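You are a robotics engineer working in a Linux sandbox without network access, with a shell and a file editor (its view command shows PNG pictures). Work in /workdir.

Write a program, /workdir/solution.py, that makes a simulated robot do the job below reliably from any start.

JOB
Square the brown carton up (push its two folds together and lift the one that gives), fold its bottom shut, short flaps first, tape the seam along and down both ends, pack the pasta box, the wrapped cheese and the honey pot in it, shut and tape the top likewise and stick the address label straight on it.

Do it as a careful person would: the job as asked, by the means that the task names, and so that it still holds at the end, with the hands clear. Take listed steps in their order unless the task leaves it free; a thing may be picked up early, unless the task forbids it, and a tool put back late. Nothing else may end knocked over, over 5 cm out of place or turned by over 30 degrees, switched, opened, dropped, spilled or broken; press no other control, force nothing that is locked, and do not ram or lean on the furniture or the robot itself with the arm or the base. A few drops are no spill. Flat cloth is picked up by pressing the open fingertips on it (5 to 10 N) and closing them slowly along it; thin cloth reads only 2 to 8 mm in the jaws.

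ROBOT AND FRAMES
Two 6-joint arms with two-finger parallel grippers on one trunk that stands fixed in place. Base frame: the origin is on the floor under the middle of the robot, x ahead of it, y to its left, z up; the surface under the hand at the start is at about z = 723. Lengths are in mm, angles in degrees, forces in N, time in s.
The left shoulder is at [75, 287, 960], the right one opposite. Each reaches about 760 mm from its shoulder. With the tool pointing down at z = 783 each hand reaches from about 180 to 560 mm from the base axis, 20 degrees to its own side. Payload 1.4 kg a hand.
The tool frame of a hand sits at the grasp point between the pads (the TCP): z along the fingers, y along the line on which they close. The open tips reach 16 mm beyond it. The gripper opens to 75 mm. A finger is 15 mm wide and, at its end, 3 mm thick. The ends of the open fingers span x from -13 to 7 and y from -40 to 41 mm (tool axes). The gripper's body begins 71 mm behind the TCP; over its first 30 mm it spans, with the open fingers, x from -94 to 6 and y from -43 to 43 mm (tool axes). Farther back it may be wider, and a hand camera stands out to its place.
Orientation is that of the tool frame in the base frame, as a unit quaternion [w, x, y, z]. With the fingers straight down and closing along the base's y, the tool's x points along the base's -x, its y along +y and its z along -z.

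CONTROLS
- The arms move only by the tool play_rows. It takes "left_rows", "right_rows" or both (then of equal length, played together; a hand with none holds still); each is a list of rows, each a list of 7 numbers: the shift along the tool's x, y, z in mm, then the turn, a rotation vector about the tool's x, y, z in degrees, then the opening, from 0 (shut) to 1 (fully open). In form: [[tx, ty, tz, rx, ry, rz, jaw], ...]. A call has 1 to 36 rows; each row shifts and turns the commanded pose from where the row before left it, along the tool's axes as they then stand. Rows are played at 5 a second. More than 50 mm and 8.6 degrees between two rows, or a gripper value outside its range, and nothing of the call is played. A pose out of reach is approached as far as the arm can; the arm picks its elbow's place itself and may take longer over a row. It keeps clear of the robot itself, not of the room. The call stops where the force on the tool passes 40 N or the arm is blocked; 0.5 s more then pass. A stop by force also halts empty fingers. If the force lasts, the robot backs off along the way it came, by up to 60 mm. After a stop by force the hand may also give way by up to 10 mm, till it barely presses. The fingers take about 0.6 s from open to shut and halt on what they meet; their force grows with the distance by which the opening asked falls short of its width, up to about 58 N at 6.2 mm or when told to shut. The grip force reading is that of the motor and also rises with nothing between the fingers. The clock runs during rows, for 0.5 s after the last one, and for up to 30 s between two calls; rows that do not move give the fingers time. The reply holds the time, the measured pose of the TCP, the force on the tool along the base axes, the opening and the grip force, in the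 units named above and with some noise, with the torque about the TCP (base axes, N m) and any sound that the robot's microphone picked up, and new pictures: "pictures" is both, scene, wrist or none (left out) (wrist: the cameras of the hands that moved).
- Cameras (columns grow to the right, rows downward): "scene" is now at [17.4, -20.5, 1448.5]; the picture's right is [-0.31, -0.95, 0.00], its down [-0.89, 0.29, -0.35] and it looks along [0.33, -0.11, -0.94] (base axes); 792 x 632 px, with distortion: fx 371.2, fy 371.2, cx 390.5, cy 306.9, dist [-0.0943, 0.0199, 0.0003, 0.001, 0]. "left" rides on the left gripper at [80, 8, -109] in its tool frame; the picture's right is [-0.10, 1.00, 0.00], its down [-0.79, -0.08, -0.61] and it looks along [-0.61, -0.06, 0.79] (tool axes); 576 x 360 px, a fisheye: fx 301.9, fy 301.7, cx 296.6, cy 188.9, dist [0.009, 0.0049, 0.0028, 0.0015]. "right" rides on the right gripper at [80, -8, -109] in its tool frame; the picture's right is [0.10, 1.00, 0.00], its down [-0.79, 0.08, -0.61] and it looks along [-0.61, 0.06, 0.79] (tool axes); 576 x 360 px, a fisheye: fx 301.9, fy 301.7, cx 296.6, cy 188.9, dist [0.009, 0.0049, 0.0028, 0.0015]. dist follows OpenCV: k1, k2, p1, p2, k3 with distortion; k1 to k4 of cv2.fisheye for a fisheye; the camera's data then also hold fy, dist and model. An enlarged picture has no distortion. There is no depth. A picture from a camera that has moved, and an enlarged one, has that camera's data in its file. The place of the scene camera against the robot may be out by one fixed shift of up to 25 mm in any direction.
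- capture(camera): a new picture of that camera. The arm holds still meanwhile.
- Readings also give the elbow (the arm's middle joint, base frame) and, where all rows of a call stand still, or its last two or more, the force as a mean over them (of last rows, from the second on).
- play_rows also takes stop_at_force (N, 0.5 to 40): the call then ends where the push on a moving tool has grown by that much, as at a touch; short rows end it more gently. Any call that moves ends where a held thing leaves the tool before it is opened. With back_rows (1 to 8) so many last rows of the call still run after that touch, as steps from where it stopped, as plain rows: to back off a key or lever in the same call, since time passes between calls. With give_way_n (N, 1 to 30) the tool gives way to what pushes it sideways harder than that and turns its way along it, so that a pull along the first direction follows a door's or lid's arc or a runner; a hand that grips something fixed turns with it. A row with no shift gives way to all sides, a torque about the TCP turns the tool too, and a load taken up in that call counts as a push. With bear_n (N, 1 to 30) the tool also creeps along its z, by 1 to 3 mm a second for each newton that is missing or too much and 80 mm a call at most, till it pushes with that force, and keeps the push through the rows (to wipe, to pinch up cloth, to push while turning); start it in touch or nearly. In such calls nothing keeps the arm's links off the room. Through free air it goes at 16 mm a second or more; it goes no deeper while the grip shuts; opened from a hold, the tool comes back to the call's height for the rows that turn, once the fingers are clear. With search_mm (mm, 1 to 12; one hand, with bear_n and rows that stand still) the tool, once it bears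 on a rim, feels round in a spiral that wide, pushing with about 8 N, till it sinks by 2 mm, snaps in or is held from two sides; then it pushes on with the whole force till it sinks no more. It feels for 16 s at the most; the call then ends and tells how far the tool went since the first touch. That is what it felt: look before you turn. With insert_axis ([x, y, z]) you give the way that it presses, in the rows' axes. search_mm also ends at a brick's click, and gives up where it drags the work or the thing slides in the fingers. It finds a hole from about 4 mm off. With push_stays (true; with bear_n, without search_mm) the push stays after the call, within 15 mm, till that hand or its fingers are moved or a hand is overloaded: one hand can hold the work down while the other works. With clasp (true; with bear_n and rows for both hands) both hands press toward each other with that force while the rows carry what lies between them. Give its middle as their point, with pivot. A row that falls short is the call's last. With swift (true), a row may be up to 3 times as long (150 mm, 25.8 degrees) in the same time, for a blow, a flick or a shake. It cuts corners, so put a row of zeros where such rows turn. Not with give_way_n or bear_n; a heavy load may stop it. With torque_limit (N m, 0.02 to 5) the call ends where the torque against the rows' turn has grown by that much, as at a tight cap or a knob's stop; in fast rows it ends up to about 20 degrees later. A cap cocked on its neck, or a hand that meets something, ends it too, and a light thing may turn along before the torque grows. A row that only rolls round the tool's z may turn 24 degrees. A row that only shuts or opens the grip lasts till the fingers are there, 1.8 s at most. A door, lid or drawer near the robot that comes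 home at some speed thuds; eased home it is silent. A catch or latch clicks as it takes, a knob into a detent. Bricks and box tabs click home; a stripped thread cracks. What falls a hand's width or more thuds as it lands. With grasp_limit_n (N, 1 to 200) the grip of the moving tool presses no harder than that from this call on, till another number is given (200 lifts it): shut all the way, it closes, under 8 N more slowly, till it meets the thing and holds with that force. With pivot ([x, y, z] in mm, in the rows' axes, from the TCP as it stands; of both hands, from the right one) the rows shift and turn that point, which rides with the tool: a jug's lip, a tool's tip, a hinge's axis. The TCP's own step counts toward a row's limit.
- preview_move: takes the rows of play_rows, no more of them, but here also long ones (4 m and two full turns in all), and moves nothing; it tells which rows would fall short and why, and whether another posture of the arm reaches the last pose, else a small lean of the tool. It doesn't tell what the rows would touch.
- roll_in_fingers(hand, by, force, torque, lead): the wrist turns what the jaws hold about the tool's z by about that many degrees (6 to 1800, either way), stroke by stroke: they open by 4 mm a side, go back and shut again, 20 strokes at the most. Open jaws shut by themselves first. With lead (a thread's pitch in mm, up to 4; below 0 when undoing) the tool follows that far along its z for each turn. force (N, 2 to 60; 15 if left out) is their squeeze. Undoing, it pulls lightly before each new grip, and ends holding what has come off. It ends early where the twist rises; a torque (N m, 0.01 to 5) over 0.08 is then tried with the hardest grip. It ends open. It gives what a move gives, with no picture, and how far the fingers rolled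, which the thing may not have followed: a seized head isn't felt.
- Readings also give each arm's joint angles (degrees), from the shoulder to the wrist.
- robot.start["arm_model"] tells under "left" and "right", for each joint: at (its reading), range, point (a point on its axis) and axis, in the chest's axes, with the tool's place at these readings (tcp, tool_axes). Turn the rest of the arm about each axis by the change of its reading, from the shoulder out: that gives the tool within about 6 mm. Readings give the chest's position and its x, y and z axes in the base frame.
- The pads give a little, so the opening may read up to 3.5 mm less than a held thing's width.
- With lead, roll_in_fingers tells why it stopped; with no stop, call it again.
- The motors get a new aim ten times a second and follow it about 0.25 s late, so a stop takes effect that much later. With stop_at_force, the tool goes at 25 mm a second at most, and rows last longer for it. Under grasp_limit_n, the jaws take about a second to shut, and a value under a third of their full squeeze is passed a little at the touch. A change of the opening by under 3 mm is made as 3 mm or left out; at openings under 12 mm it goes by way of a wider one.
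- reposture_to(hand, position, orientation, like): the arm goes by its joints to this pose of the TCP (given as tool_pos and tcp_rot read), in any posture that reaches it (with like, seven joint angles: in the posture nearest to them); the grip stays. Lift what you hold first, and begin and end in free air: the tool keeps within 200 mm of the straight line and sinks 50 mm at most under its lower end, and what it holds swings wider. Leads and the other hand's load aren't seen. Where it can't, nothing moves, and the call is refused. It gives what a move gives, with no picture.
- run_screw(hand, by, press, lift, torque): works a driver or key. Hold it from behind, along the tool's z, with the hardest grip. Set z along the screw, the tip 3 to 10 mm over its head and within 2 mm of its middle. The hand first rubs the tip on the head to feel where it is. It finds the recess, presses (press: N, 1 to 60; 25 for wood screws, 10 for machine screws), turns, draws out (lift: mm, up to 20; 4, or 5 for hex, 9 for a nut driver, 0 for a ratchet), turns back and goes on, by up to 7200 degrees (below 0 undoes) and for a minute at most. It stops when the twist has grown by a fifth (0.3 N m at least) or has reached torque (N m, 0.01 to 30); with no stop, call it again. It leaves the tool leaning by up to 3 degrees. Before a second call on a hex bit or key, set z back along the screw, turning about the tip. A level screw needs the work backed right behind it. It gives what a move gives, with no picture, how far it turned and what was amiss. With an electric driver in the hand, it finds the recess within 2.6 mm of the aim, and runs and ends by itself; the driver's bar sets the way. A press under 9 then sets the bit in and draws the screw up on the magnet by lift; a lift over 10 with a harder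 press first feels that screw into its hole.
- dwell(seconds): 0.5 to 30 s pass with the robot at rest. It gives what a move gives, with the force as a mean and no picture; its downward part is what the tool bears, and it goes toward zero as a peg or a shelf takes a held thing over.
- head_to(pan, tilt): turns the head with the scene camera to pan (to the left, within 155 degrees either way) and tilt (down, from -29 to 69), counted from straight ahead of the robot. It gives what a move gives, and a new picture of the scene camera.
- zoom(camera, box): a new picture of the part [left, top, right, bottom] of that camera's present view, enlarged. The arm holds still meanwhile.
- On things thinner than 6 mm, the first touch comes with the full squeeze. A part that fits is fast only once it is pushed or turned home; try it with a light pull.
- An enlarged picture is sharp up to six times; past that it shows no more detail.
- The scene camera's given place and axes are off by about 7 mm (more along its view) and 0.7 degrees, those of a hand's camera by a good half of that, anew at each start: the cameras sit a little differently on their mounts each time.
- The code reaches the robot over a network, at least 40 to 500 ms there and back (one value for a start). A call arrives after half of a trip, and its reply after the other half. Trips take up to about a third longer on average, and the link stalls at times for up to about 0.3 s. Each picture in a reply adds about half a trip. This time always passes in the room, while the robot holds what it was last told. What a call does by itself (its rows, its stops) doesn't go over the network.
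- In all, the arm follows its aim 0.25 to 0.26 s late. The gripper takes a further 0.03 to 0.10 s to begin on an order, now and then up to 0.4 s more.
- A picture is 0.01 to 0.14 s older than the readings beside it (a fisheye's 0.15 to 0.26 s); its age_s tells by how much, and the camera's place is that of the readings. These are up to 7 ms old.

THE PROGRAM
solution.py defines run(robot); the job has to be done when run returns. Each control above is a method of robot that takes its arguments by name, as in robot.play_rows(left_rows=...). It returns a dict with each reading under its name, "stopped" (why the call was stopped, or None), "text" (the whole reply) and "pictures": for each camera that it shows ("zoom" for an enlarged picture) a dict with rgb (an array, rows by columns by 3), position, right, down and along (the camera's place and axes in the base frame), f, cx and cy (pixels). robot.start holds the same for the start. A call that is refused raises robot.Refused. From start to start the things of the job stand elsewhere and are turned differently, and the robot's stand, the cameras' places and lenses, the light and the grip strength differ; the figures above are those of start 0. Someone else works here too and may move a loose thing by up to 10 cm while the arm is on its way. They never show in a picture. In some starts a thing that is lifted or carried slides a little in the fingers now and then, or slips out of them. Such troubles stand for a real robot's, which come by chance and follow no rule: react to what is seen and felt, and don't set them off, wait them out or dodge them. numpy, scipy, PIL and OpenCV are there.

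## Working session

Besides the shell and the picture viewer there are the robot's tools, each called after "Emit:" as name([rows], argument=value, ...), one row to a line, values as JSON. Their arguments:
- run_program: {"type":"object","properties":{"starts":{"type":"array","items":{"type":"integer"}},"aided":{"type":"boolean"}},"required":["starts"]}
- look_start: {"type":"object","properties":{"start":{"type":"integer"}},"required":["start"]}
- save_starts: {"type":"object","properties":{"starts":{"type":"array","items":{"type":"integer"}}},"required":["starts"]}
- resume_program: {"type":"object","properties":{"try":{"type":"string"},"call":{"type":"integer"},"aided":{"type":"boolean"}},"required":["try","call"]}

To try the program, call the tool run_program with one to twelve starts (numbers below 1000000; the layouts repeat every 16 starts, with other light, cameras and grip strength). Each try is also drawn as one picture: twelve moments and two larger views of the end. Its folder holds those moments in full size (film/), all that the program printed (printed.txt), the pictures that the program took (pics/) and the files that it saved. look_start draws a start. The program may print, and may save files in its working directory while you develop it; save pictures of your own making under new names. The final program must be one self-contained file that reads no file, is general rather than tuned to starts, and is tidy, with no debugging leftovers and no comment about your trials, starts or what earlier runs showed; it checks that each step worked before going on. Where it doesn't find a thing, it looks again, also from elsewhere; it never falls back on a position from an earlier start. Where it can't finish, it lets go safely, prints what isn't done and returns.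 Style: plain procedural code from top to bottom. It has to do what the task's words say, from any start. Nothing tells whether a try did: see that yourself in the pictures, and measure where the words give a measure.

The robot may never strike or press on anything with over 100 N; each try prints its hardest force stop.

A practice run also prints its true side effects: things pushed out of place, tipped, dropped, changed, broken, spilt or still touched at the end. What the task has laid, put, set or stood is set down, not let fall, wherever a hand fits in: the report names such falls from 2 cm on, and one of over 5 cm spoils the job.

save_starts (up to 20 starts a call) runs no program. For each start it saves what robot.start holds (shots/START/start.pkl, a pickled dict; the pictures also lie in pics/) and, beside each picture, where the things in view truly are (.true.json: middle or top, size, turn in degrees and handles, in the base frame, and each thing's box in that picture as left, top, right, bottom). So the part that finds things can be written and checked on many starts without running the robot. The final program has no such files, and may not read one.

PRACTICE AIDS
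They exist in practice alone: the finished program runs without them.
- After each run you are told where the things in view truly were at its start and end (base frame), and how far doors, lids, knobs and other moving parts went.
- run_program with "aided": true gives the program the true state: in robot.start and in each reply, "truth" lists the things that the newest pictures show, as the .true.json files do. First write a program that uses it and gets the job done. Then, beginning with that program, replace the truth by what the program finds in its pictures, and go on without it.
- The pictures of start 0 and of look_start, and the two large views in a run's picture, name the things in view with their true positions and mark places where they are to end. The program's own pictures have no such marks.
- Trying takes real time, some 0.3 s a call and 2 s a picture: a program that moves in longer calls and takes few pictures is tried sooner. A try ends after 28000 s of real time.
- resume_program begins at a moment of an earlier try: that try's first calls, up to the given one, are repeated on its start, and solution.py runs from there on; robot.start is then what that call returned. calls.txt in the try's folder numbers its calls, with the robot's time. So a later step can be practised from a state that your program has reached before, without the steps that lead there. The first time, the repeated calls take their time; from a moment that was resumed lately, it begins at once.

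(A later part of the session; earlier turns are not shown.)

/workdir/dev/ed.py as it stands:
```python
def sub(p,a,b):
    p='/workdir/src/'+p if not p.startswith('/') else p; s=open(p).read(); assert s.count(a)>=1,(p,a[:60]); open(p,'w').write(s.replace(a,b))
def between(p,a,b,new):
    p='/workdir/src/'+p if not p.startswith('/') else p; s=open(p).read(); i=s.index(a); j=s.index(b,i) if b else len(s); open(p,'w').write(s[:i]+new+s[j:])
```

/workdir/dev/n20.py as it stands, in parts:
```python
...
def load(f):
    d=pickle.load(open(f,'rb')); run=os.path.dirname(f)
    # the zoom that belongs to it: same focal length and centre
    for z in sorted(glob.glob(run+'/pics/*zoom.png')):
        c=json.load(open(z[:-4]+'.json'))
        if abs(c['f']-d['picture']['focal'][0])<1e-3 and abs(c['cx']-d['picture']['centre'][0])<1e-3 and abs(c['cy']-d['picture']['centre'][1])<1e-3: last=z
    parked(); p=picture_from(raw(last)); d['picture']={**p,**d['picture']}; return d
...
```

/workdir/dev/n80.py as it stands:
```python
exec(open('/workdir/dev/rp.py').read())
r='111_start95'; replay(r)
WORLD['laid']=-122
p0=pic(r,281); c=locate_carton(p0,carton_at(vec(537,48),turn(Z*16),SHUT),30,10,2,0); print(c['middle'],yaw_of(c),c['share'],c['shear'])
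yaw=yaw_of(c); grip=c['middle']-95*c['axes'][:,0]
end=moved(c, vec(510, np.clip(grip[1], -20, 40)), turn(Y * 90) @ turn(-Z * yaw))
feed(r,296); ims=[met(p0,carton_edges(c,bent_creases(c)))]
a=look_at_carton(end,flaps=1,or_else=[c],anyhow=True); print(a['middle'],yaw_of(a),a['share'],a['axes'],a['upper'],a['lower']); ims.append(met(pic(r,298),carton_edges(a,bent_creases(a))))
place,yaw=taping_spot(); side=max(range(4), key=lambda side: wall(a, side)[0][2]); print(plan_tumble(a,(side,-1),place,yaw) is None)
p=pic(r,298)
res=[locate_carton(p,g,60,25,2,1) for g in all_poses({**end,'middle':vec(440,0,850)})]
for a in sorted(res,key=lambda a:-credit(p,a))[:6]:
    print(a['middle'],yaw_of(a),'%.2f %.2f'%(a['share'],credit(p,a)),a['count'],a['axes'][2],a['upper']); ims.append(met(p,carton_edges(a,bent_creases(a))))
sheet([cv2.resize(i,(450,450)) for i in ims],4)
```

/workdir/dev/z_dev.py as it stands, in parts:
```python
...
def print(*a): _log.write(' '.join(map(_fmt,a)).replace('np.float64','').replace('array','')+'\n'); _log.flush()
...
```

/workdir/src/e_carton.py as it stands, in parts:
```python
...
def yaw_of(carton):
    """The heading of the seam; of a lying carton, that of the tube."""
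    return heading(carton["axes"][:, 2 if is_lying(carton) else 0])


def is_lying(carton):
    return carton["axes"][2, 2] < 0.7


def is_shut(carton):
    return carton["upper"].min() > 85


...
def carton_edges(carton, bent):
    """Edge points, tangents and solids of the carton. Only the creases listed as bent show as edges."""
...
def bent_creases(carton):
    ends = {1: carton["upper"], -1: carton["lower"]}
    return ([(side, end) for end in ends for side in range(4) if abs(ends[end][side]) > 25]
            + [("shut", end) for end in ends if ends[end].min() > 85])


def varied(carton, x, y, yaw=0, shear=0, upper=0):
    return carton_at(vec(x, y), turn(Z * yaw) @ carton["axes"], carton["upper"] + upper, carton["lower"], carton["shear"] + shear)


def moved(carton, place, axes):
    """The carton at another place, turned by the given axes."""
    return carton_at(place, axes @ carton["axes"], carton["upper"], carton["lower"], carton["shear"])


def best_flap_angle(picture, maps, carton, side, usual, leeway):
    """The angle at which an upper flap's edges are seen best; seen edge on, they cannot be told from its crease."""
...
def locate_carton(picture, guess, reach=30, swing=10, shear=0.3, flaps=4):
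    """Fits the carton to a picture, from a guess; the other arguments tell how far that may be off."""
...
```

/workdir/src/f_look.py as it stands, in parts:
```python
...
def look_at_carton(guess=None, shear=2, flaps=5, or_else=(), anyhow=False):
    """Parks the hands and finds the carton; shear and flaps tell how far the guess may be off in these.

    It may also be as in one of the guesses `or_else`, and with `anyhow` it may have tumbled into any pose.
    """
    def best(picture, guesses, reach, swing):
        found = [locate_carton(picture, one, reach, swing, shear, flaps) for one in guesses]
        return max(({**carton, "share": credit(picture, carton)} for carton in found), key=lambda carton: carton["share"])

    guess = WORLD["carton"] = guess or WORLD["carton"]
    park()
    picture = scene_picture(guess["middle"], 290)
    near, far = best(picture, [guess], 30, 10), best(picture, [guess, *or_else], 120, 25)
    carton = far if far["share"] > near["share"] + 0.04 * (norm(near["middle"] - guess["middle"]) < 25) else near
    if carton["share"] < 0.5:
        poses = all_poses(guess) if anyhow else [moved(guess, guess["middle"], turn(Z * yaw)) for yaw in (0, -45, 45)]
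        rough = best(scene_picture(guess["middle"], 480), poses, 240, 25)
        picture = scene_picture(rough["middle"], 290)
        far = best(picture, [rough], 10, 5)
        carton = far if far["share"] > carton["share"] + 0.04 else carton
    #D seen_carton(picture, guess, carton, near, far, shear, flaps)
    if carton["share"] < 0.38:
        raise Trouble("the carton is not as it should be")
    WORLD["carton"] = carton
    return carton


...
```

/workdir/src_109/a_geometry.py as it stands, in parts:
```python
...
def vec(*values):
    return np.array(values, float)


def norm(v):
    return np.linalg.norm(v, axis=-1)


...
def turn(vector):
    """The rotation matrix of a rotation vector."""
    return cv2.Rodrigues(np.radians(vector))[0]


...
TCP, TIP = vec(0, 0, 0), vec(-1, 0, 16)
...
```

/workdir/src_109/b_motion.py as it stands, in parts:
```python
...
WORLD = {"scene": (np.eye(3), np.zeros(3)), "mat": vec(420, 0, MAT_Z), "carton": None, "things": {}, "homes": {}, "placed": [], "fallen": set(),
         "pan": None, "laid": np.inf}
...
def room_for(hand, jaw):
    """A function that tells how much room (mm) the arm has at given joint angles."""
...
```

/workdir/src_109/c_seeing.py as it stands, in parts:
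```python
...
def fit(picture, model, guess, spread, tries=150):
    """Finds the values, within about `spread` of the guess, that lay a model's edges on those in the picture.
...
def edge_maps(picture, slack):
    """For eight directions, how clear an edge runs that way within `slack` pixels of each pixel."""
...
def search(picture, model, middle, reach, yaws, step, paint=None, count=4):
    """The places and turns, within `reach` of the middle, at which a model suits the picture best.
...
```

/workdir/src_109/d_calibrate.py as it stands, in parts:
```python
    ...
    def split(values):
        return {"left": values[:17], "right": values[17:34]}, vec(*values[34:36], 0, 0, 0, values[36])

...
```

```bash
cd /workdir && cp -r src src_111 && grep -n "locate_carton\|varied(\|look_at_carton(" src/*.py dev/z_dev.py | cut -c1-210; cat dev/ed.py; cat dev/z_dev.py
```

```text
src/e_carton.py:105:def varied(carton, x, y, yaw=0, shear=0, upper=0):
src/e_carton.py:130:def locate_carton(picture, guess, reach=30, swing=10, shear=0.3, flaps=4):
src/e_carton.py:135:    for spot in search(picture, lambda *v: carton_edges(varied(guess, *v), bent), guess["middle"], reach, yaws, max(5, reach / 24), count=2):
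src/e_carton.py:138:            result = fit(picture, lambda v: carton_edges(varied(guess, *v[:4], v[4:]), bent), values, spread, 60)
src/e_carton.py:140:            carton = varied(guess, *values[:4], values[4:])
src/f_look.py:97:def look_at_carton(guess=None, shear=2, flaps=5, or_else=(), anyhow=False):
src/f_look.py:103:        found = [locate_carton(picture, one, reach, swing, shear, flaps) for one in guesses]
src/f_look.py:126:    return look_at_carton({**WORLD["carton"], "upper": SHUT}, flaps=0, or_else=[{**WORLD["carton"], "upper": AJAR}])
src/f_look.py:131:    now = locate_carton(scene_picture(guess["middle"], 290), guess, 20, 5, 0.3, 0)
src/f_look.py:141:    now = locate_carton(picture, carton, 5, 0, 0.3, 2)
src/f_look.py:144:        WORLD["carton"] = locate_carton(picture, carton, 120, 25, 0.3, 2)
src/g_square.py:186:    return look_at_carton(lying_tube(hold, 90), shear=8, flaps=3, or_else=[lying_tube(hold, now) for now in (50, 62, 74)])
src/h_turn.py:90:        look_at_carton(flipped(carton, place, yaw), shear=4, or_else=[carton], anyhow=True)
src/h_turn.py:125:        look_at_carton({**carton, "shear": shear / 2}, shear=4)
src/h_turn.py:154:    look_at_carton(or_else=[carton], anyhow=True)
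src/i_flaps.py:72:        carton = look_at_carton({**WORLD["carton"], "upper": vec(90, 90, 0, 0)}, flaps=(35, 35, 5, 5))
src/i_flaps.py:86:        carton = look_at_carton({**WORLD["carton"], "upper": AJAR}, flaps=(3, 3, 22, 22))
src/j_tape.py:241:    hold_flaps(look_at_carton(flaps=(2, 2, 8, 8)))
src/j_tape.py:254:    carton, WORLD["steer"] = look_at_carton(flaps=0), 0
src/k_flip.py:46:            look_at_carton(stand_on_end(carton), flaps=1, or_else=[carton], anyhow=True)
src/l_pack.py:29:        if look_at_carton({**carton, "upper": vec(0, 0, -30, -30)}, flaps=(4, 4, 15, 15))["upper"][2:].max() < -20:
src/l_pack.py:157:    carton = look_at_carton(flaps=(4, 4, 6, 6))
src/m_top.py:13:        if look_at_carton({**WORLD["carton"], "upper": vec(before[FAR], 90, *before[2:])}, flaps=(5, 35, 6, 6))["upper"][NEAR] > 82:
src/m_top.py:37:        if look_at_carton({**WORLD["carton"], "upper": vec(88, 92, 52, 52)}, flaps=(8, 3, 22, 22))["upper"][2:].min() > 42:
src/n_label.py:91:    carton = look_at_carton(flaps=0)
src/y_run.py:38:        look_at_carton(shear=8, flaps=3, or_else=[lying_tube(hold, angle) for angle in range(4, 110, 12)], anyhow=True)
src/y_run.py:41:        look_at_carton(tops[0], flaps=0, or_else=tops[1:], anyhow=True)
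src/y_run.py:43:        look_at_carton(shear=8, flaps=0 if is_shut(carton) else 20, anyhow=True)
def sub(p,a,b):
    p='/workdir/src/'+p if not p.startswith('/') else p; s=open(p).read(); assert s.count(a)>=1,(p,a[:60]); open(p,'w').write(s.replace(a,b))
def between(p,a,b,new):
    p='/workdir/src/'+p if not p.startswith('/') else p; s=open(p).read(); i=s.index(a); j=s.index(b,i) if b else len(s); open(p,'w').write(s[:i]+new+s[j:])

# ================================================================ dev hooks
import pickle, time, traceback
np.set_printoptions(precision=1,suppress=True,linewidth=220)
_log=open('log.txt','w')
def _fmt(x): return '%.1f'%x if isinstance(x,(float,np.floating)) else str(x)
def print(*a): _log.write(' '.join(map(_fmt,a)).replace('np.float64','').replace('array','')+'\n'); _log.flush()
TRUTH={}; NCALL=[0]; SHOTS=[0]
_call=call
def call(name,**k):
    try: r=_call(name,**k)
    except Trouble as e: print('  REFUSED',NCALL[0],str(e)[:200]); raise
    NCALL[0]+=1
    for e in r.get('truth') or []: TRUTH[e['name'].replace('brown carton ','')]=e
    t=[l for l in r['text'].split('\n') if not l.startswith(('clock','stops so','left_','right_','chest','head','pictures','left joints','right joints','truth','heard: rip'))]
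    if name=='play_rows' and t and 'as much as was asked' not in t[0]: print('  TEXT',NCALL[0],' | '.join(t)[:160])
    return r
def T(n,k='centre'): return vec(*TRUTH[n][k])
def refresh(): call('capture',camera='scene')
def angles():
    g=lambda k:f"{TRUTH[k]['now']:.0f}" if k in TRUTH else '?'
    return 'wall '+g('left wall')+' B '+' '.join(g(f'{a} bottom flap') for a in('left','right','front','back'))+' T '+' '.join(g(f'{a} top flap') for a in('left','right','front','back'))
def true_carton():
    try:
        P=[T(f'{k} {e} flap','pivot') for k in('front','back') for e in('bottom','top')]; a=T('front bottom flap','axis')
        return '%s yaw %.0f'%(np.mean(P,0).round(),wrapped(heading(a),180))
    except KeyError: return '?'
def tell(tag,*a):
    if TRUTH: refresh()
    print(' ',tag,'#%d'%NCALL[0],*a,'|',true_carton(),angles())
def force(h): return vec(*LINK['reading'][h+'_ft_force']).round()
def off(h): return (where(h,aim(h)['at'])-aim(h)['place']).round()
def save(name,pic,pts=None,solids=()):
    im=(255*(np.clip(np.exp(pic['light'])-12,0,255)/255)**0.8).astype(np.uint8)[:,:,::-1].copy()
    if pts is not None:
        for u,v in project(pic,pts[in_view(pic,pts,solids)]): cv2.circle(im,(int(u*8),int(v*8)),9,(0,255,255),-1,cv2.LINE_AA,3)
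    cv2.imwrite('s%03d_%s.jpg'%(NCALL[0],name.replace(' ','')),im)
def shot(name,place=None,half=260):
    save(name,scene_picture(place if place is not None else WORLD['carton']['middle'] if WORLD['carton'] else WORLD['mat'],half))
def stash(name,**d):
    if 'picture' in d: d['picture']={k:v for k,v in d['picture'].items() if k not in('light','slopes')}
    pickle.dump(dict(d,truth=dict(TRUTH),call=NCALL[0]),open('d%03d_%s.pkl'%(NCALL[0],name.replace(' ','')),'wb'))
def mark(name):
    call('dwell',seconds=0.5)
    W={k:({a:b for a,b in v.items() if a not in('light','slopes')} if k=='view' else v) for k,v in WORLD.items()}
    pickle.dump(dict(ARM=ARM,WORLD=W,heard=LINK['heard'],T=TRUTH,n=NCALL[0],name=name,clock=LINK['reading']['clock']),open(f'mark_{name}.pkl','wb'))
    print('MARK',name,NCALL[0],'t',round(LINK['reading']['clock']),time.strftime('%H:%M'))
def run(robot):
    begin(robot); steps=[s for s in STEPS]
    names=[s[1].__name__ for s in steps]; names[5]='tape_bottom'; names[9]='tape_top'; first=0
    if STATES:
        seen={e['name'].replace('brown carton ',''):e for e in robot.start.get('truth') or []}
        STATE=min(STATES,key=lambda s:abs(s['clock']-robot.start['clock'])+sum(norm(vec(*e['centre'])-vec(*s['T'][n]['centre'])) for n,e in seen.items() if 'centre' in e and 'centre' in s['T'].get(n,{})))
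        print('FROM',STATE['name'],STATE['n'])
        for h in SIDE: ARM[h].update(STATE['ARM'][h])
        WORLD.update(STATE['WORLD']); LINK['heard']=STATE['heard']; TRUTH.update(STATE['T']); NCALL[0]=STATE['n']
        if STATE['name'] in names: first=names.index(STATE['name'])+1
    todo=[(n,globals()[n]) for n in PLAN] if PLAN else list(zip(names,[s[1] for s in steps]))[first:]
    try:
        for name,step in todo:
            if not carry_out(name,step): print('FAILED',name,NCALL[0]); break
            mark(name)
            if name==LAST: break
        else: print('END')
    except Exception: print('CRASH',traceback.format_exc()[-700:])
    if not KEEP_HEAD: call('head_to',pan=150,tilt=0)
NAMES={'tape gun':'red tape gun','label':'address label'}
def seen_thing(name,t,n=1):
    e=TRUTH.get(NAMES.get(name,name)); d='?'
    if e: d='%s %.0f'%((t['place']-vec(*(e['handles'][0] if 'gun' in name else e['centre'])))[:2].round(),wrapped(t['yaw']-e['yaw']-(90 if name=='label' else 0),180)*(name!='honey pot'))
    print('  saw',name[:7],n,t['place'][:2].round(),round(t['yaw']),'err',d,'%.2f %.2f'%(t['share'],t['colour']),t['count'])
def seen_carton(picture,guess,c,near,far,shear,flaps):
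    e=carton_edges(c,bent_creases(c)); save('carton',picture,e[0],e[2]); stash('carton',picture=picture,guess=guess,found=c,shear=shear,flaps=flaps)
    print('  carton #%d'%NCALL[0],c['middle'].round(),'yaw %.0f sh %.0f'%(yaw_of(c),c['shear']),c['upper'].round(),'%.2f %.2f c%.2f'%(near['share'],far['share'],credit(picture,{**c,'share':1})),'|',true_carton(),angles())
def true_grasp():
    if 'red tape gun' not in TRUTH: return ''
    refresh(); e=TRUTH['red tape gun']; p,R=pose_of('right'); a,b=vec(*e['handles'][0]),vec(*e['centre'])
    return 'true',R.T@(a-p),R.T@(b-a)
def in_carton(name):
    try:
        P=[T(f'{k} {e} flap','pivot') for k in('front','back') for e in('bottom','top')]; yaw=wrapped(heading(T('front bottom flap','axis')),180); e=TRUTH[name]
        return 'true',((vec(*e['centre'])-np.mean(P,0))@turn(Z*yaw)).round(),round(wrapped(e['yaw']-yaw,180)),e.get('tilt')
    except KeyError: return '?'

def roller(tag,*a):
    c=WORLD['carton']; t='?'
    if TRUTH:
        refresh(); e=TRUTH['red tape gun']; H=vec(*e['handles'][0]); d=unit(vec(*e['centre'])-H); G=pose_of('right')[1]@ARM['right']['load']['pose'][1]
        G=Rotation.from_rotvec(np.cross(G@unit(vec(93.4,17.5,0)),d)).as_matrix()@G; R=H+G@vec(235,-34,0)
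        P=[T(f'{k} {e} flap','pivot') for k in('front','back') for e in('bottom','top')]; yaw=wrapped(heading(T('front bottom flap','axis')),180)
        t=((R-np.mean(P,0))@turn(Z*yaw)-53*Z).round()
    print(' ',tag,'#%d'%NCALL[0],*a,'read',roller_at(c).round(),'true',t,'rip',heard('rip'),heard('snap'),'|',true_carton(),angles()[5:])

def far_end():
    c=WORLD['carton']; P=on_top(c,124,0,-25); best=None
    for d in (150,120):
      for az in (30,45,60):
        for el in (20,35,50):
          for sp in range(-180,180,30):
            v=turn(Z*(yaw_of(c)+az))@vec(cos(el),0,sin(el))
            for tilt in (0,25):
              w=way(P+v*d,frame(-v,Z)@turn(Z*sp)@turn(Y*(38-tilt)),0,vec(80,8,-109)); e=ease('left',[w],obstacles())
              if e>6 and (best is None or (cos(az)*cos(el),e)>best[0]): best=((cos(az)*cos(el),e),w)
    if best: travel('left',best[1],rest=1); save('far',hand_picture('left')); park()
def lab(tag):
    e='?'
    if TRUTH: refresh(); e=TRUTH['address label']; e=in_carton('address label'),e['foot_top_z']
    print(' ',tag,'#%d'%NCALL[0],e,'gap',read_gap('left'),read_gap('right'),off('left'),off('right'),force('right')); shot(tag,where('left')+40*X,110)
def held(name,tag):
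    if not TRUTH: return
    h=GOODS[name]['hand']; pic=hand_picture(h); refresh(); e=TRUTH[name]; p,R=pose_of(h); L=ARM[h]['load']
    save(tag,pic); stash(tag+name[:3],picture=pic,rgb=(np.exp(pic['light'])-12).clip(0,255).astype(np.uint8),load=L,pose=(p,R))
    print('  held',tag,'#%d'%NCALL[0],'in hand',(R.T@(vec(*e['centre'])-p)).round(),'model',L['middle'].round(),'tilt',e.get('tilt'),off(h),read_gap(h),in_carton(name))
def troubled(step,e):
    print('RETRY',step.__name__,NCALL[0],str(e)[:110])
    try: tell('fail',off('left'),off('right'),force('left'),force('right')); shot('fail')
    except Exception: pass
```

```bash
cd /workdir && cat src/j_tape.py
```

```text
# ---------------------------------------------------------------- taping

GUN_BALLS = np.array([(x, 0, 29, 19) for x in (-48, -16, 16, 48)] + [(80, -5, 29, 25), (200, -18, 29, 32), (226, -26, 29, 28)]
                     + [(*ROLL + 30 * vec(cos(a), sin(a), 0), 31) for a in range(0, 360, 60)], float)
NEAR_END, WALL_REACH, PLATE_SLANT = -(LENGTH + BOARD) / 2, (LENGTH + BOARD) / 2 + ROLLER_RADIUS, 8
HUB = np.array([(ROLL[0], y, 57) for y in (4, 8, 12, 16)])


def hold_gun(place, axes):
    """Notes the pose that the tape gun has in the right hand."""
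    ARM["right"]["load"] = {"name": "tape gun", "weight": 4.5, "middle": place + axes @ vec(95, 12, 29),
                            "balls": carried(GUN_BALLS, place, axes), "pose": (place, axes)}


def hub_tilt(least, most):
    """The gun's tilt about the line of the jaws, from where the hand's camera sees the roll's hub between the fingers.

    The hub is a band that is redder than the roll on either side of it, and lighter than the roll's flank.
    """
    picture, (place, axes), (origin, own) = hand_picture("right"), pose_of("right"), WORLD["grasp"]["pose"]
    tilts = np.arange(least - 5, most + 7.5, 0.25)
    points = np.array([place + (origin + HUB @ own.T) @ (axes @ turn(Y * tilt)).T for tilt in tilts])
    red, light = (np.convolve(mean_seen(pixel_values(picture, (picture["light"] @ colour)[None], 0, points), 0), np.hanning(13) / 6, "same")
                  for colour in (vec(1, -2, 1), np.ones(3) / 3))
    band = (red - np.maximum(np.roll(red, 13), np.roll(red, -13)) + 0.3 * np.minimum(light - np.roll(light, -22), 0.6))[20:-30]
    #D save('inhand', picture, points[20 + band.argmax()]); print('  inhand', tilts[20 + band.argmax()] + 0.01, '%.2f' % band.max(), read_gap('right'), true_grasp())
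    return tilts[20 + band.argmax()] if band.max() > 0.1 else None


def check_gun():
    """Allows for how the gun has slid in the fingers: it turns nose down at first, and then sinks toward their tips.

    Once the handle has partly left the pads, the jaws close a little more.
    """
    if read_gap("right") < 12:
        raise Slip("the tape gun has slipped out of the fingers")
    grasp = WORLD["grasp"]
    sunk = read_gap("right") < grasp["gap"] - 0.25
    tilt = hub_tilt(grasp["tilt"] - 4, grasp["tilt"] + (36 if sunk else 12))
    slide = 0 if tilt is None else tilt - grasp["tilt"]
    origin, own = (turn(Y * min(slide, 10)) @ part for part in grasp["pose"])
    hold_gun(origin - own[:, 2] * 89 * sin(max(slide - 10, 0)), own)
    if sunk or slide > 10:
        raise Trouble("the tape gun has slid too far in the fingers")


def handle_way(gun):
    """The grasp at the front of the handle; close to the robot the hand stands more upright."""
    return choose([way(gun["place"] + gun["axes"] @ vec(along, 0, 26), pointing("right", pitch, yaw=gun["yaw"]), 55, TCP)
                   for along, pitch in ((40, 30), (42, 26), (44, 22), (45, 18))], lambda grasp: ease("right", [grasp]), 0.5)[0]


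def take_gun():
    for _ in range(4):
        gun = find_thing("tape gun")
        travel("right", shifted(handle_way(gun), 65 * Z), rest=1.2)
        gun = confirmed("right", "tape gun")
        if not gun:
            continue
        grasp = handle_way(gun)
        move({"right": [shifted(grasp, 40 * Z), grasp]}, mm=12, rest=0.6)
        settle("right", within=1.5)
        move({"right": [aim("right", jaw=0)]}, grasp_limit_n=200, rest=0.8)
        if abs(read_gap("right") - 22) < 5:
            place, axes = pose_of("right")
            hold_gun(axes.T @ (gun["place"] - place), axes.T @ gun["axes"])
            found = WORLD["things"].pop("tape gun")
            if norm(found["place"] - WORLD["homes"].setdefault("tape gun", found)["place"]) > 28 and "tape gun" not in WORLD["fallen"]:
                WORLD["homes"]["tape gun"] = found
            WORLD["grasp"] = {"pose": ARM["right"]["load"]["pose"], "gap": read_gap("right")}
            WORLD["grasp"]["tilt"] = hub_tilt(-2, 7) or 2
            move({"right": [aim("right", 10 * Z), above(aim("right"), 130)]}, mm=10, rest=1.2)
            return check_gun()
        move({"right": [aim("right", jaw=60)]}, rest=0.6)
        move({"right": [aim("right", 90 * Z)]})
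    raise Trouble("the tape gun is not caught")


def on_top(carton, along, aside=0, up=0):
    return carton["middle"] + carton["axes"] @ vec(along, aside, HEIGHT / 2 + BOARD / 2 + up)


def roller_way(carton, along, up, lean, ahead=0, down=0):
    """The gun with its roller in the plane of the seam, leaning from upright, and pressing ahead and down."""
    seam, across, _ = carton["axes"].T
    gun = np.column_stack([seam * sin(lean) - Z * cos(lean), seam * cos(lean) + Z * sin(lean), -across])
    origin, own = ARM["right"]["load"]["pose"]
    return way(on_top(carton, along, WORLD["steer"], up), gun @ own.T, 0, origin + own @ ROLLER, seam * ahead - Z * down)


def least_lean(carton, along, up, ahead=0, down=0):
    """How nearly upright the arm can hold the gun there."""
    return choose(range(18, 49, 2), lambda lean: ease("right", [roller_way(carton, along, up, lean, ahead, down)]), 1)[0]


def roller_at(carton):
    """Where the roller is: along the seam, beside it and above the top."""
    return (where("right", aim("right")["at"]) - on_top(carton, 0)) @ carton["axes"]


def roll_to(carton, along, lean, **others):
    """Rolls the gun along the top, and steers against what it has strayed from the seam."""
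    move({"right": [roller_way(carton, along, ROLLER_RADIUS, lean, 0, 8)], **others}, mm=5, deg=3)
    WORLD["steer"] = np.clip(WORLD["steer"] - 0.6 * roller_at(carton)[1], -20, 20)
    #D roller('roll', along, lean)


def heard(sound):
    return sum(sound in one for one in LINK["heard"])


def hold_flaps(carton):
    """Presses both long flaps down with the open left fingers, near the carton's near end."""
    def ways(along, pitch):
        return [way(on_top(carton, along, 0, up), pointing("left", pitch, roll, 0, yaw_of(carton)), jaw, vec(7, 0, 16), -newtons * Z)
                for up, roll, jaw, newtons in ((75, 16, JAW_SPAN, 0), (22, 3, JAW_SPAN, 6), (6, 0, 44, 8), (0, 0, 44, 18))]

    path = ways(*choose([(along, pitch) for along in (-95, -80, -65) for pitch in (30, 22, 38)], lambda c: ease("left", ways(*c)), 4)[0])
    travel("left", path[0])
    settle("left", within=2)
    move({"left": path[1:]}, mm=7, rest=0.4)
    #D tell('hold', off('left'), force('left'), read_gap('left'))


def start_tape(carton):
    """Presses the tape's end low on the far wall, with the gun as upright as the arm reaches, and rolls up to the edge."""
    def upright(out, up, newtons=0):
        return roller_way(carton, WALL_REACH + out, up, least_lean(carton, WALL_REACH + out, up, -newtons), -newtons)

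    WORLD["steer"], hold = 0, aim("left")
    travel("right", roller_way(carton, 70, 75, 40), rest=0)
    move({"right": [upright(14, 30)]}, mm=14, deg=4, rest=0.6)
    for newtons, WORLD["steer"] in ((11, 0), (14, 0), (13, 8), (13, -8)):
        check_gun()
        before = heard("rip")
        deepest = min(42, ROLLER_RADIUS / np.tan(np.radians(least_lean(carton, WALL_REACH, -30, -newtons) - PLATE_SLANT)))
        move({"right": [upright(14, 0), upright(12, -deepest)]}, mm=8, deg=3, rest=0.6)
        settle("right", within=2)
        braced = {**hold, "push": hold["push"] + 0.7 * newtons * carton["axes"][:, 0]}
        for up, part in zip(np.linspace(-deepest, -4, 5), (1, 1, 1, 0.85, 0.7)):
            move({"left": [braced], "right": [upright(0, up, part * newtons)]}, mm=4, deg=3, rest=0.2)
            #D roller('wall', newtons, up, least_lean(carton, WALL_REACH, up, -newtons))
            if roller_at(carton)[2] > -8:
                break
        if heard("rip") > before:
            return
        move({"left": [hold] * 2, "right": [upright(10, -4), upright(14, 30)]}, mm=6)
    raise Trouble("the tape does not take on the carton's end")


def climb_edge(carton):
    """Rolls up over the far edge, and bears down only when the roller is over it."""
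    lean, hold = least_lean(carton, WALL_REACH, 12), aim("left")
    for up in (14, 20, 26, 32):
        move({"right": [roller_way(carton, WALL_REACH - 4, up - 4, lean, -5), roller_way(carton, 108, up, lean)]}, mm=4, deg=3, rest=0.4)
        #D roller('edge', up)
        if roller_at(carton)[0] < 118:
            return move({"left": [{**hold, "push": hold["push"] * Z}], "right": [roller_way(carton, 100, ROLLER_RADIUS, lean, 0, 8)]}, mm=4)
    raise Trouble("the roller does not get over the carton's edge")


def push_under_roller(carton):
    """The left fingertips push the carton ahead under the roller, to where the gun can get down its near end."""
    seam, across, _ = carton["axes"].T
    depth = min(75, on_top(carton, 0)[2] - MAT_Z - 55)
    start = way(on_top(carton, -LENGTH / 2 - BOARD / 2, 0, -depth), pointing("left", 30, 0, -90, yaw_of(carton)), 0)
    travel("left", shifted(start, -16 * seam))
    roll_to(carton, 30, least_lean(carton, 30, ROLLER_RADIUS, 0, 8))
    settle("left", within=2)
    move({"left": [start, shifted(start, push=5 * seam)]}, mm=6)
    ahead = choose([moved(carton, carton["middle"] + seam * (x - carton["middle"][0]) / seam[0], np.eye(3)) for x in (515, 525)],
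                   lambda there: ease("right", [roller_way(there, -WALL_REACH, -56, 57, 12)]), 0)[0]
    roll_to(ahead, 0, least_lean(ahead, 0, ROLLER_RADIUS, 0, 8), left=[aim("left", ahead["middle"] - carton["middle"], push=8 * seam + Z)])
    WORLD["carton"] = moved(carton, ahead["middle"] + seam * (seam @ lag("left")), np.eye(3))
    #D print('  pushed', off('left'), force('left'))
    move({"left": [aim("left", -20 * seam, push=0 * Z), aim("left", 60 * Z + 130 * across - 40 * seam, push=0 * Z)]}, mm=15)
    park("left")
    return track_carton(WORLD["carton"])


def hold_top(carton):
    """Holds the carton down with the left fingers, behind the roller and in line with its push."""
    def pressing(along, pitch, spin):
        return way(on_top(carton, along, 6), pointing("left", pitch, 35, spin, yaw_of(carton)), 0, TIP, -newtons * Z)

    room, newtons = room_for("left", 0), 12 if carton["lower"][0] else 17
    choice, value = choose([(along, pitch, spin) for along in (10, 25, 40) for pitch in (25, 15, 35) for spin in (-45, -70)],
                           lambda c: room(joints_at("left", shifted(pressing(*c), 35 * Z))), 25)
    hold = pressing(*choice)
    travel("left", shifted(hold, 40 * Z, push=0 * Z))
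    settle("left", within=2)
    move({"left": [shifted(hold, 3 * Z, push=0 * Z), hold]}, mm=6)
    #D print('  hold top', choice, value, off('left'), force('left'))


def roll_on(carton, along, goal, step):
    """Rolls on, step by step, till the roller has truly come to the goal; gives where it was sent for that."""
    while roller_at(carton)[0] > goal and along > goal - 30:
        along -= step
        roll_to(carton, along, 55)
    return along


def end_tape(carton, along):
    """Rolls off the near edge and down the wall, and tilts the gun till it cuts."""
    for along in np.arange(roll_on(carton, along, -105, 6) - 7, -165, -5):
        move({"right": [roller_way(carton, along, ROLLER_RADIUS, 55, 0, 4)]}, mm=3, rest=0.2)
        #D roller('corner', along)
        if roller_at(carton)[2] < -6:
            break
    move({"right": [roller_way(carton, -WALL_REACH - 4, -18, 57)]}, mm=4)
    cuts, hold = heard("snap"), aim("left")
    braced = {**hold, "push": hold["push"] - 9 * carton["axes"][:, 0]}
    for up in (-20, -32, -44, -56):
        move({"left": [braced], "right": [roller_way(carton, -WALL_REACH, up, 57, 12)]}, mm=4, rest=0.2)
        #D roller('wall', up)
    for lean in (44, 38, 32, 26):
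        move({"right": [roller_way(carton, -WALL_REACH, -58, lean, 10)]}, mm=4, deg=2, rest=0.4)
        #D roller('cut', lean)
        if heard("snap") > cuts:
            break
    move({"left": [hold] * 2, "right": [roller_way(carton, -WALL_REACH - 16, up, 42) for up in (-50, 0)]}, mm=10, deg=4)
    move({"right": [roller_way(carton, -WALL_REACH - 10, 45, 40)]}, mm=15)
    move({"left": [aim("left", 45 * Z, push=0 * Z)]}, mm=12)


def finish_strip(carton, start):
    """Rolls on from a place on the seam to low on the near end."""
    for along in np.arange(-60, start - 10, 35)[::-1]:
        roll_to(carton, along, np.interp(along, (-60, -25), (52, 44)))
    along, WORLD["laid"] = roll_on(carton, -60, -85, 14), -70
    hold_top(carton)
    check_gun()
    end_tape(track_carton(carton), along)
    WORLD["laid"] = -LENGTH / 2


def lay_strip():
    """Lays one strip from low on the far end over the seam to low on the near end."""
    WORLD["laid"] = np.inf
    hold_flaps(look_at_carton(flaps=(2, 2, 8, 8)))
    carton = track_carton({**WORLD["carton"], "upper": SHUT})
    start_tape(carton)
    climb_edge(carton)
    for along in (78, 55):
        roll_to(carton, along, least_lean(carton, along, ROLLER_RADIUS, 0, 8))
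    WORLD["laid"] = 45
    move({"left": [aim("left", 16 * Z, push=0 * Z), aim("left", 22 * Z - 45 * carton["axes"][:, 0], push=0 * Z)]}, mm=12)
    finish_strip(push_under_roller(carton), 0)


def patch_strip(start):
    """Lays a second strip from a place on the seam on."""
    carton, WORLD["steer"] = look_at_carton(flaps=0), 0
    too_near = carton["middle"][0] < 490
    start = max(start, 70) if too_near else start
    travel("right", roller_way(carton, start, 60, 46))
    check_gun()
    move({"right": [roller_way(carton, start, ROLLER_RADIUS + 10, 46)]}, mm=10, rest=0.4)
    settle("right", within=2)
    move({"right": [roller_way(carton, start, ROLLER_RADIUS, 46, 0, 13)]}, mm=4, rest=0.6)
    if too_near:
        roll_to(carton, 45, 36)
        carton, start = push_under_roller(carton), 0
    finish_strip(carton, start)


def first_bare_spot(carton):
    """How far along the seam the tape is first missing, on the top or down the near end; nothing if it is whole.

    The tape is redder than the card or, where it mirrors the mat, lighter.
    """
    picture = scene_picture(on_top(carton, 0, 0, -20), 190)

    def contrast(along, up):
        rows = [[np.array([on_top(carton, along, s * aside, up) for aside in row]) for row in ((7, 12, 17), (35, 45, 55))] for s in (-1, 1)]
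        return max(min(colour_contrast(picture, vec(*colour), *row) for row in rows) for colour in ((1, 0, -1), (1, 0, 0)))

    spots = [(along, 0) for along in range(110, -111, -10)] + [(NEAR_END, -depth) for depth in range(10, 36, 5)]
    #D save('tape', picture); print('  tape', *['%.0f' % (100 * contrast(*spot)) for spot in spots[:23:2] + [(-124, -depth) for depth in range(10, 100, 8)]])
    return next((along for along, up in spots if contrast(along, up) < 0.04), None)


def tape_seam():
    """Tapes the folded flaps down, and mends the strip till it is whole."""
    mended = None
    for _ in range(4):
        bare = first_bare_spot(WORLD["carton"]) if is_shut(WORLD["carton"]) else LENGTH
        if bare == mended == NEAR_END:
            return print("The tape was laid down the near end twice, but cannot be seen there.")
        if bare is None and "tape gun" not in WORLD["fallen"]:
            return
        take_gun()
        if bare is not None and bare > 70:
            lay_strip()
        elif bare is not None:
            patch_strip(max(bare + 40, -40))
        park("left")
        put_back("right")
        look_at_top()
        mended = bare
    raise Trouble("the tape has not taken all along")
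```

```bash
cd /workdir && python3 - <<'E'
exec(open('dev/ed.py').read())
between('e_carton.py','def locate_carton',None,'''def locate_carton(picture, guess, reach=30, swing=10, shear=0.3, flaps=4):
    """Fits the carton to a picture, from a guess; the other arguments tell how far that may be off.

    A lying carton shows its lower flaps and its whole height, so these get some play, too.
    """
    def model(values):
        carton, (rise, *lower) = varied(guess, *values[:4], values[4:8]), values[8:] if play else np.zeros(5)
        return carton_edges({**carton, "middle": carton["middle"] + rise * Z, "lower": carton["lower"] + lower}, bent)

    flaps, bent, found = np.broadcast_to(flaps, 4) + 0.1, bent_creases(guess), []
    maps, play = edge_maps(picture, 2), [3] * 5 * int(is_lying(guess))
    yaws = np.arange(-(swing // 2.5), swing // 2.5 + 1) * 2.5
    for spot in search(picture, lambda *v: carton_edges(varied(guess, *v), bent), guess["middle"], reach, yaws, max(5, reach / 24), count=2):
        values = vec(*spot, *np.zeros(5 + len(play)))
        for spread in (vec(5, 5, 2, shear, *np.minimum(flaps, 8), *play), vec(2, 2, 1, min(shear, 2), *np.minimum(flaps, 3), *play)):
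            result = fit(picture, model, values, spread, 60)
            values = result["values"]
            carton = varied(guess, *values[:4], values[4:8])
            for side in np.flatnonzero((flaps > 5) & (spread[0] > 2)):
                carton["upper"][side] = best_flap_angle(picture, maps, carton, side, guess["upper"][side], flaps[side])
                values[4 + side] = carton["upper"][side] - guess["upper"][side]
        found.append({**carton, "share": result["share"], "count": result["count"]})
    return max(found, key=lambda carton: carton["share"])


''')
s=open('src/e_carton.py').read().replace('values[8:] if play else','values[8:] if slack else').replace('maps, play =','maps, slack =').replace('len(play)','len(slack)').replace('*play)','*slack)').replace('so these get some play','so these get some slack'); open('src/e_carton.py','w').write(s)
E
cat > dev/n84.py <<'E'
exec(open('/workdir/dev/n20.py').read().split("if __name__")[0])
part=int(sys.argv[1])
for f in sorted(glob.glob('/workdir/runs/10[479]*/d*_carton.pkl')):
    d=pickle.load(open(f,'rb')); g=d['guess']
    if not is_lying(g) or is_shut(g)!=bool(part): continue
    d=load(f); WORLD['laid']=-122
    a=locate_carton(d['picture'],g,30,10,d['shear'],d['flaps']); b=locate_carton(d['picture'],g,120,25,d['shear'],d['flaps']); c=b if b['share']>a['share']+0.04*(norm(a['middle']-g['middle'])<25) else a
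    m=''
    if part:
        k=locate_carton(d['picture'],moved(c,c['middle']-80*c['axes'][:,2],turn(Z*180)),20,5,d['shear'],d['flaps']); m='mirror %.2f'%k['share']
    o=d['found']; print(f[14:30],'%.2f -> %.2f'%(o['share'],c['share']),'diff',(c['middle']-o['middle']).round(),'%.1f sh %.0f %.0f'%(yaw_of(c)-yaw_of(o),o['shear'],c['shear']),m,flush=True)
E
(python3 dev/n84.py 0 > /tmp/a0.txt &  python3 dev/n84.py 1 > /tmp/a1.txt; wait); cat /tmp/a0.txt | awk '{printf "%s | ", $0} NR%2==0{print ""}'; echo; cat /tmp/a1.txt | awk '{printf "%s | ", $0} NR%2==0{print ""}'; python3 dev/n80.py; python3 - <<'E'
import pickle,glob
for f in sorted(glob.glob('/workdir/runs/109*/mark_fold_bottom.pkl'))[:5]: print(pickle.load(open(f,'rb'))['WORLD']['carton']['lower'])
E
```

```text
104_start32/d096 0.77 -> 0.89 diff [-1.  1. -0.] -0.1 sh -4 -4  | 104_start32/d112 0.76 -> 0.90 diff [-1.  1. -0.] -0.3 sh 3 3  | 
104_start34/d096 0.77 -> 0.89 diff [-1. -1.  0.] 0.2 sh 3 3  | 104_start36/d110 0.77 -> 0.89 diff [-1.  0. -0.] 0.1 sh -2 -2  | 
104_start38/d094 0.81 -> 0.92 diff [-2. -0.  0.] 0.1 sh -2 -2  | 104_start39/d094 0.73 -> 0.87 diff [-2. -1.  0.] 0.1 sh -5 -4  | 
104_start39/d110 0.75 -> 0.89 diff [-1. -0. -0.] 0.0 sh 3 3  | 104_start40/d097 0.78 -> 0.91 diff [-1. -1. -0.] 0.1 sh 3 3  | 
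104_start42/d097 0.81 -> 0.92 diff [-2. -0. -0.] 0.1 sh 3 3  | 104_start43/d098 0.76 -> 0.87 diff [-1. -0.  0.] 0.1 sh -6 -6  | 
104_start43/d114 0.75 -> 0.87 diff [-2. -1. -0.] 0.0 sh 3 4  | 104_start44/d096 0.78 -> 0.92 diff [-1.  0. -0.] 0.1 sh -4 -4  | 
104_start45/d096 0.82 -> 0.89 diff [-2.  0. -0.] 0.1 sh -10 -10  | 104_start45/d112 0.79 -> 0.89 diff [-2.  0.  0.] 0.1 sh 3 3  | 
104_start47/d097 0.78 -> 0.92 diff [-1. -0. -0.] -0.1 sh 3 3  | 104_start49/d112 0.75 -> 0.84 diff [-1.  1.  0.] 0.2 sh 3 3  | 
107_start48/d098 0.64 -> 0.85 diff [-4.  0.  0.] 0.2 sh -4 -3  | 107_start48/d114 0.65 -> 0.85 diff [-1.  1. -0.] -0.3 sh 2 3  | 
107_start50/d097 0.81 -> 0.92 diff [-1. -1. -0.] 0.1 sh 3 3  | 107_start51/d118 0.79 -> 0.91 diff [-1.  0. -0.] -0.2 sh 3 3  | 
107_start52/d122 0.79 -> 0.90 diff [-1. -1.  0.] 0.2 sh -6 -6  | 107_start52/d138 0.75 -> 0.90 diff [-1.  0. -0.] -0.3 sh 3 3  | 
107_start53/d125 0.76 -> 0.89 diff [-2. -1. -0.] 0.2 sh -5 -5  | 107_start53/d141 0.76 -> 0.90 diff [-2. -0.  0.] 0.1 sh 3 3  | 
107_start54/d096 0.74 -> 0.84 diff [-3.  0. -0.] 0.2 sh -6 -6  | 107_start54/d112 0.77 -> 0.82 diff [-2.  1. -0.] -0.2 sh 3 3  | 
107_start55/d099 0.74 -> 0.88 diff [-2.  0.  0.] 0.1 sh 1 1  | 107_start56/d099 0.76 -> 0.89 diff [-2. -0.  0.] 0.1 sh 3 3  | 
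107_start57/d097 0.76 -> 0.90 diff [-2. -3. -0.] -0.1 sh 1 3  | 107_start61/d109 0.81 -> 0.87 diff [-3.  1. -0.] -0.2 sh 1 1  | 
107_start62/d097 0.79 -> 0.90 diff [-1. -0.  0.] 0.0 sh -4 -4  | 107_start63/d097 0.74 -> 0.82 diff [-1. -0. -0.] -0.0 sh 2 3  | 
109_start64/d128 0.74 -> 0.88 diff [-1.  1. -0.] 0.1 sh -4 -5  | 109_start64/d144 0.71 -> 0.88 diff [-2. -0. -0.] 0.1 sh 3 3  | 
109_start65/d123 0.79 -> 0.91 diff [-1. -0. -0.] 0.0 sh 3 3  | 109_start66/d120 0.78 -> 0.90 diff [-2.  0. -0.] 0.1 sh -5 -5  | 
109_start66/d136 0.74 -> 0.90 diff [-2.  0. -0.] -0.1 sh 3 3  | 109_start67/d133 0.79 -> 0.92 diff [-1.  1. -0.] 0.1 sh -5 -5  | 
109_start67/d149 0.82 -> 0.91 diff [-3. -2. -0.] 0.1 sh 2 3  | 109_start68/d104 0.73 -> 0.87 diff [-1.  0. -0.] -0.2 sh 3 3  | 
109_start69/d101 0.77 -> 0.89 diff [-1. -1. -0.] 0.1 sh -5 -5  | 109_start69/d117 0.73 -> 0.89 diff [-2. -0. -0.] 0.1 sh 3 3  | 
109_start72/d105 0.75 -> 0.90 diff [-2. -2. -0.] 0.1 sh 1 3  | 109_start72/d303 0.58 -> 0.78 diff [-1. -1. -2.] 0.3 sh 2 1  | 
109_start72/d308 0.58 -> 0.78 diff [-0. -1. -2.] 0.3 sh 2 1  | 109_start72/d313 0.59 -> 0.78 diff [-1. -1. -2.] 0.3 sh 2 1  | 
109_start72/d318 0.59 -> 0.78 diff [-0. -0. -2.] 0.3 sh 2 1  | 109_start73/d099 0.75 -> 0.89 diff [-2. -0.  0.] 0.2 sh 3 3  | 
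109_start74/d100 0.80 -> 0.90 diff [-2. -0.  0.] 0.1 sh -5 -4  | 109_start74/d116 0.75 -> 0.89 diff [-1. -0. -0.] 0.0 sh 3 3  | 
109_start75/d100 0.81 -> 0.89 diff [-2.  0. -0.] -0.0 sh 3 3  | 109_start76/d104 0.75 -> 0.93 diff [-2. -0. -0.] 0.0 sh 3 3  | 
109_start77/d099 0.77 -> 0.90 diff [-1. -0. -0.] 0.1 sh -4 -4  | 
104_start32/d657 0.61 -> 0.82 diff [-1.  0. -0.] -0.2 sh -0 -0 mirror 0.59 | 104_start34/d286 0.70 -> 0.84 diff [-4.  0.  0.] -0.3 sh -0 0 mirror 0.68 | 
104_start36/d324 0.43 -> 0.59 diff [-3.  3.  1.] -0.9 sh 1 1 mirror 0.58 | 104_start39/d320 0.65 -> 0.73 diff [ 1. -0.  1.] 0.1 sh -0 -1 mirror 0.58 | 
104_start40/d287 0.52 -> 0.69 diff [-2.  1. -0.] 0.2 sh -1 -0 mirror 0.62 | 104_start42/d290 0.51 -> 0.64 diff [ 0. -0. -1.] 0.1 sh 1 -0 mirror 0.50 | 
104_start43/d316 0.61 -> 0.73 diff [-4.  2.  0.] -0.4 sh 0 -0 mirror 0.54 | 104_start44/d335 0.51 -> 0.64 diff [-3. -0. -0.] -0.0 sh 1 0 mirror 0.52 | 
104_start45/d319 0.44 -> 0.56 diff [-1. -0.  0.] -0.1 sh -0 0 mirror 0.49 | 104_start47/d294 0.67 -> 0.83 diff [-3. -0. -0.] -0.4 sh 0 -0 mirror 0.68 | 
104_start49/d627 0.51 -> 0.67 diff [ 3. -0.  1.] -0.2 sh 1 1 mirror 0.62 | 107_start50/d304 0.65 -> 0.85 diff [-3. -1.  1.] -0.9 sh -0 1 mirror 0.77 | 
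107_start51/d310 0.54 -> 0.56 diff [-3. -1.  3.] 1.4 sh 1 -3 mirror 0.50 | 107_start52/d331 0.54 -> 0.68 diff [1. 1. 1.] 0.6 sh -0 -1 mirror 0.54 | 
107_start53/d336 0.61 -> 0.81 diff [-4.  0. -2.] -0.7 sh -2 1 mirror 0.63 | 107_start54/d306 0.56 -> 0.66 diff [ 1.  0. -0.] -0.1 sh -0 -0 mirror 0.57 | 
107_start55/d309 0.62 -> 0.81 diff [-4. -0. -1.] -0.7 sh -1 -0 mirror 0.64 | 107_start56/d287 0.62 -> 0.74 diff [-1.  0. -2.] -0.9 sh -2 -0 mirror 0.58 | 
107_start57/d294 0.66 -> 0.81 diff [-2. -0. -1.] -0.9 sh -1 -0 mirror 0.66 | 107_start61/d304 0.55 -> 0.64 diff [-1.  0. -0.] 0.1 sh 0 0 mirror 0.52 | 
107_start62/d300 0.67 -> 0.80 diff [-4.  0. -1.] -0.7 sh -1 -0 mirror 0.64 | 107_start63/d289 0.59 -> 0.82 diff [-4.  1. -0.] -0.2 sh 1 1 mirror 0.57 | 
109_start64/d340 0.54 -> 0.80 diff [ 0.  0. -1.] 0.0 sh -2 -1 mirror 0.60 | 109_start65/d316 0.61 -> 0.78 diff [-5.  1. -1.] -0.7 sh -1 -0 mirror 0.62 | 
109_start66/d329 0.58 -> 0.73 diff [ 4. -1. -1.] 0.1 sh 2 1 mirror 0.65 | 109_start67/d353 0.59 -> 0.69 diff [-1.  0.  0.] -0.2 sh 1 1 mirror 0.55 | 
109_start68/d303 0.55 -> 0.69 diff [-3.  1.  0.] -0.6 sh -0 -0 mirror 0.51 | 109_start69/d312 0.50 -> 0.65 diff [-2.  0.  1.] 0.0 sh -0 -1 mirror 0.52 | 
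109_start72/d291 0.51 -> 0.61 diff [-11.  -0.  -2.] -0.1 sh -2 -0 mirror 0.53 | 109_start73/d291 0.55 -> 0.67 diff [-1.  0. -1.] 0.2 sh 1 1 mirror 0.53 | 
109_start74/d308 0.60 -> 0.80 diff [-1.  0. -1.] -0.7 sh -1 0 mirror 0.66 | 109_start75/d296 0.49 -> 0.64 diff [ 1. -0. -2.] 0.1 sh 1 0 mirror 0.50 | 
109_start76/d302 0.51 -> 0.66 diff [ 1.  0. -1.] -0.0 sh 1 0 mirror 0.55 | 109_start77/d302 0.56 -> 0.78 diff [-1.  0. -1.] -0.8 sh -1 0 mirror 0.67 | 
[523.2  45.7 854.5] 13.767032421912742 0.7478405533668652 -1.6846265376951002
[485.1  15.5 848.5] 18.330559219295004 0.6101888889604564 [[ 0.  -0.3  0.9]
 [ 0.   0.9  0.3]
 [-1.   0.   0. ]] [92. 92. 90. 90.] [0. 0. 0. 0.]
False
[485.7  15.5 848.7] 18.271107339097817 0.59 0.59 169 [-1.  0.  0.] [92. 92. 90. 90.]
[485.7  15.5 848.7] 18.271107339097643 0.59 0.59 169 [-1.  0.  0.] [92. 92. 90. 90.]
[406.2  -9.9 851.8] -157.9351573393769 0.54 0.54 132 [-1.  0.  0.] [92. 92. 90. 90.]
[406.2  -9.9 851.8] -157.93515733937537 0.54 0.54 132 [-1.  0.  0.] [92. 92. 90. 90.]
[482.5   8.4 776. ] 18.94644527235492 0.51 0.51 166 [0. 0. 1.] [-0.3 -0.3 -1.5 -1.1]
[501.  -35.4 806.9] -71.18665151877055 0.43 0.43 170 [0. 1. 0.] [92. 92. 90. 90.]
[-2.40587418 -1.76407221 -2.83423875  0.        ]
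[-0.68321939  2.90076371 -2.19405818  0.        ]
[-1.2855263  -2.20730252 -2.14923554  0.        ]
[ 1.92457004 -0.97866501 -2.17937315  0.        ]
[-1.42865653  3.51181042 -2.26404311  0.        ]
```

```bash
cd /workdir && python3 - <<'E'
exec(open('dev/ed.py').read())
sub('f_look.py','carton = far if far["share"] > carton["share"] + 0.04 else carton','carton = far if far["share"] > carton["share"] + 0.08 else carton')
sub('j_tape.py','room, newtons = room_for("left", 0), 12 if carton["lower"][0] else 17','room = room_for("left", 0)')
sub('j_tape.py','0, TIP, -newtons * Z)\n\n    room =','0, TIP, -12 * Z)\n\n    room =')
E
ls runs/111_start90/pics/*.png | xargs -n1 basename | sort -n | tail -75 | tr '\n' ' '; python3 dev/m.py 111_start90 "pics/[2-9][0-9][0-9]_right.png" 5 380
```

```text
181_zoom.png 182_zoom.png 183_zoom.png 185_right.png 191_right.png 193_right.png 195_zoom.png 200_zoom.png 204_right.png 229_zoom.png 238_right.png 239_zoom.png 268_zoom.png 269_zoom.png 272_zoom.png 283_zoom.png 286_zoom.png 298_zoom.png 302_zoom.png 309_zoom.png 310_zoom.png 311_zoom.png 314_left.png 317_left.png 323_zoom.png 337_zoom.png 338_zoom.png 344_zoom.png 345_zoom.png 347_left.png 351_left.png 356_zoom.png 370_zoom.png 371_zoom.png 372_zoom.png 373_zoom.png 375_right.png 378_right.png 384_zoom.png 396_zoom.png 397_zoom.png 399_zoom.png 412_zoom.png 415_zoom.png 431_zoom.png 444_zoom.png 445_zoom.png 446_zoom.png 449_right.png 454_right.png 456_right.png 470_zoom.png 471_zoom.png 472_zoom.png 474_right.png 478_right.png 481_right.png 495_zoom.png 496_zoom.png 497_zoom.png 499_right.png 504_right.png 506_right.png 521_zoom.png 522_zoom.png 523_zoom.png 525_right.png 530_right.png 532_right.png 545_zoom.png 546_zoom.png 547_zoom.png 550_right.png 554_right.png 556_right.png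 19 (1900, 948)
```

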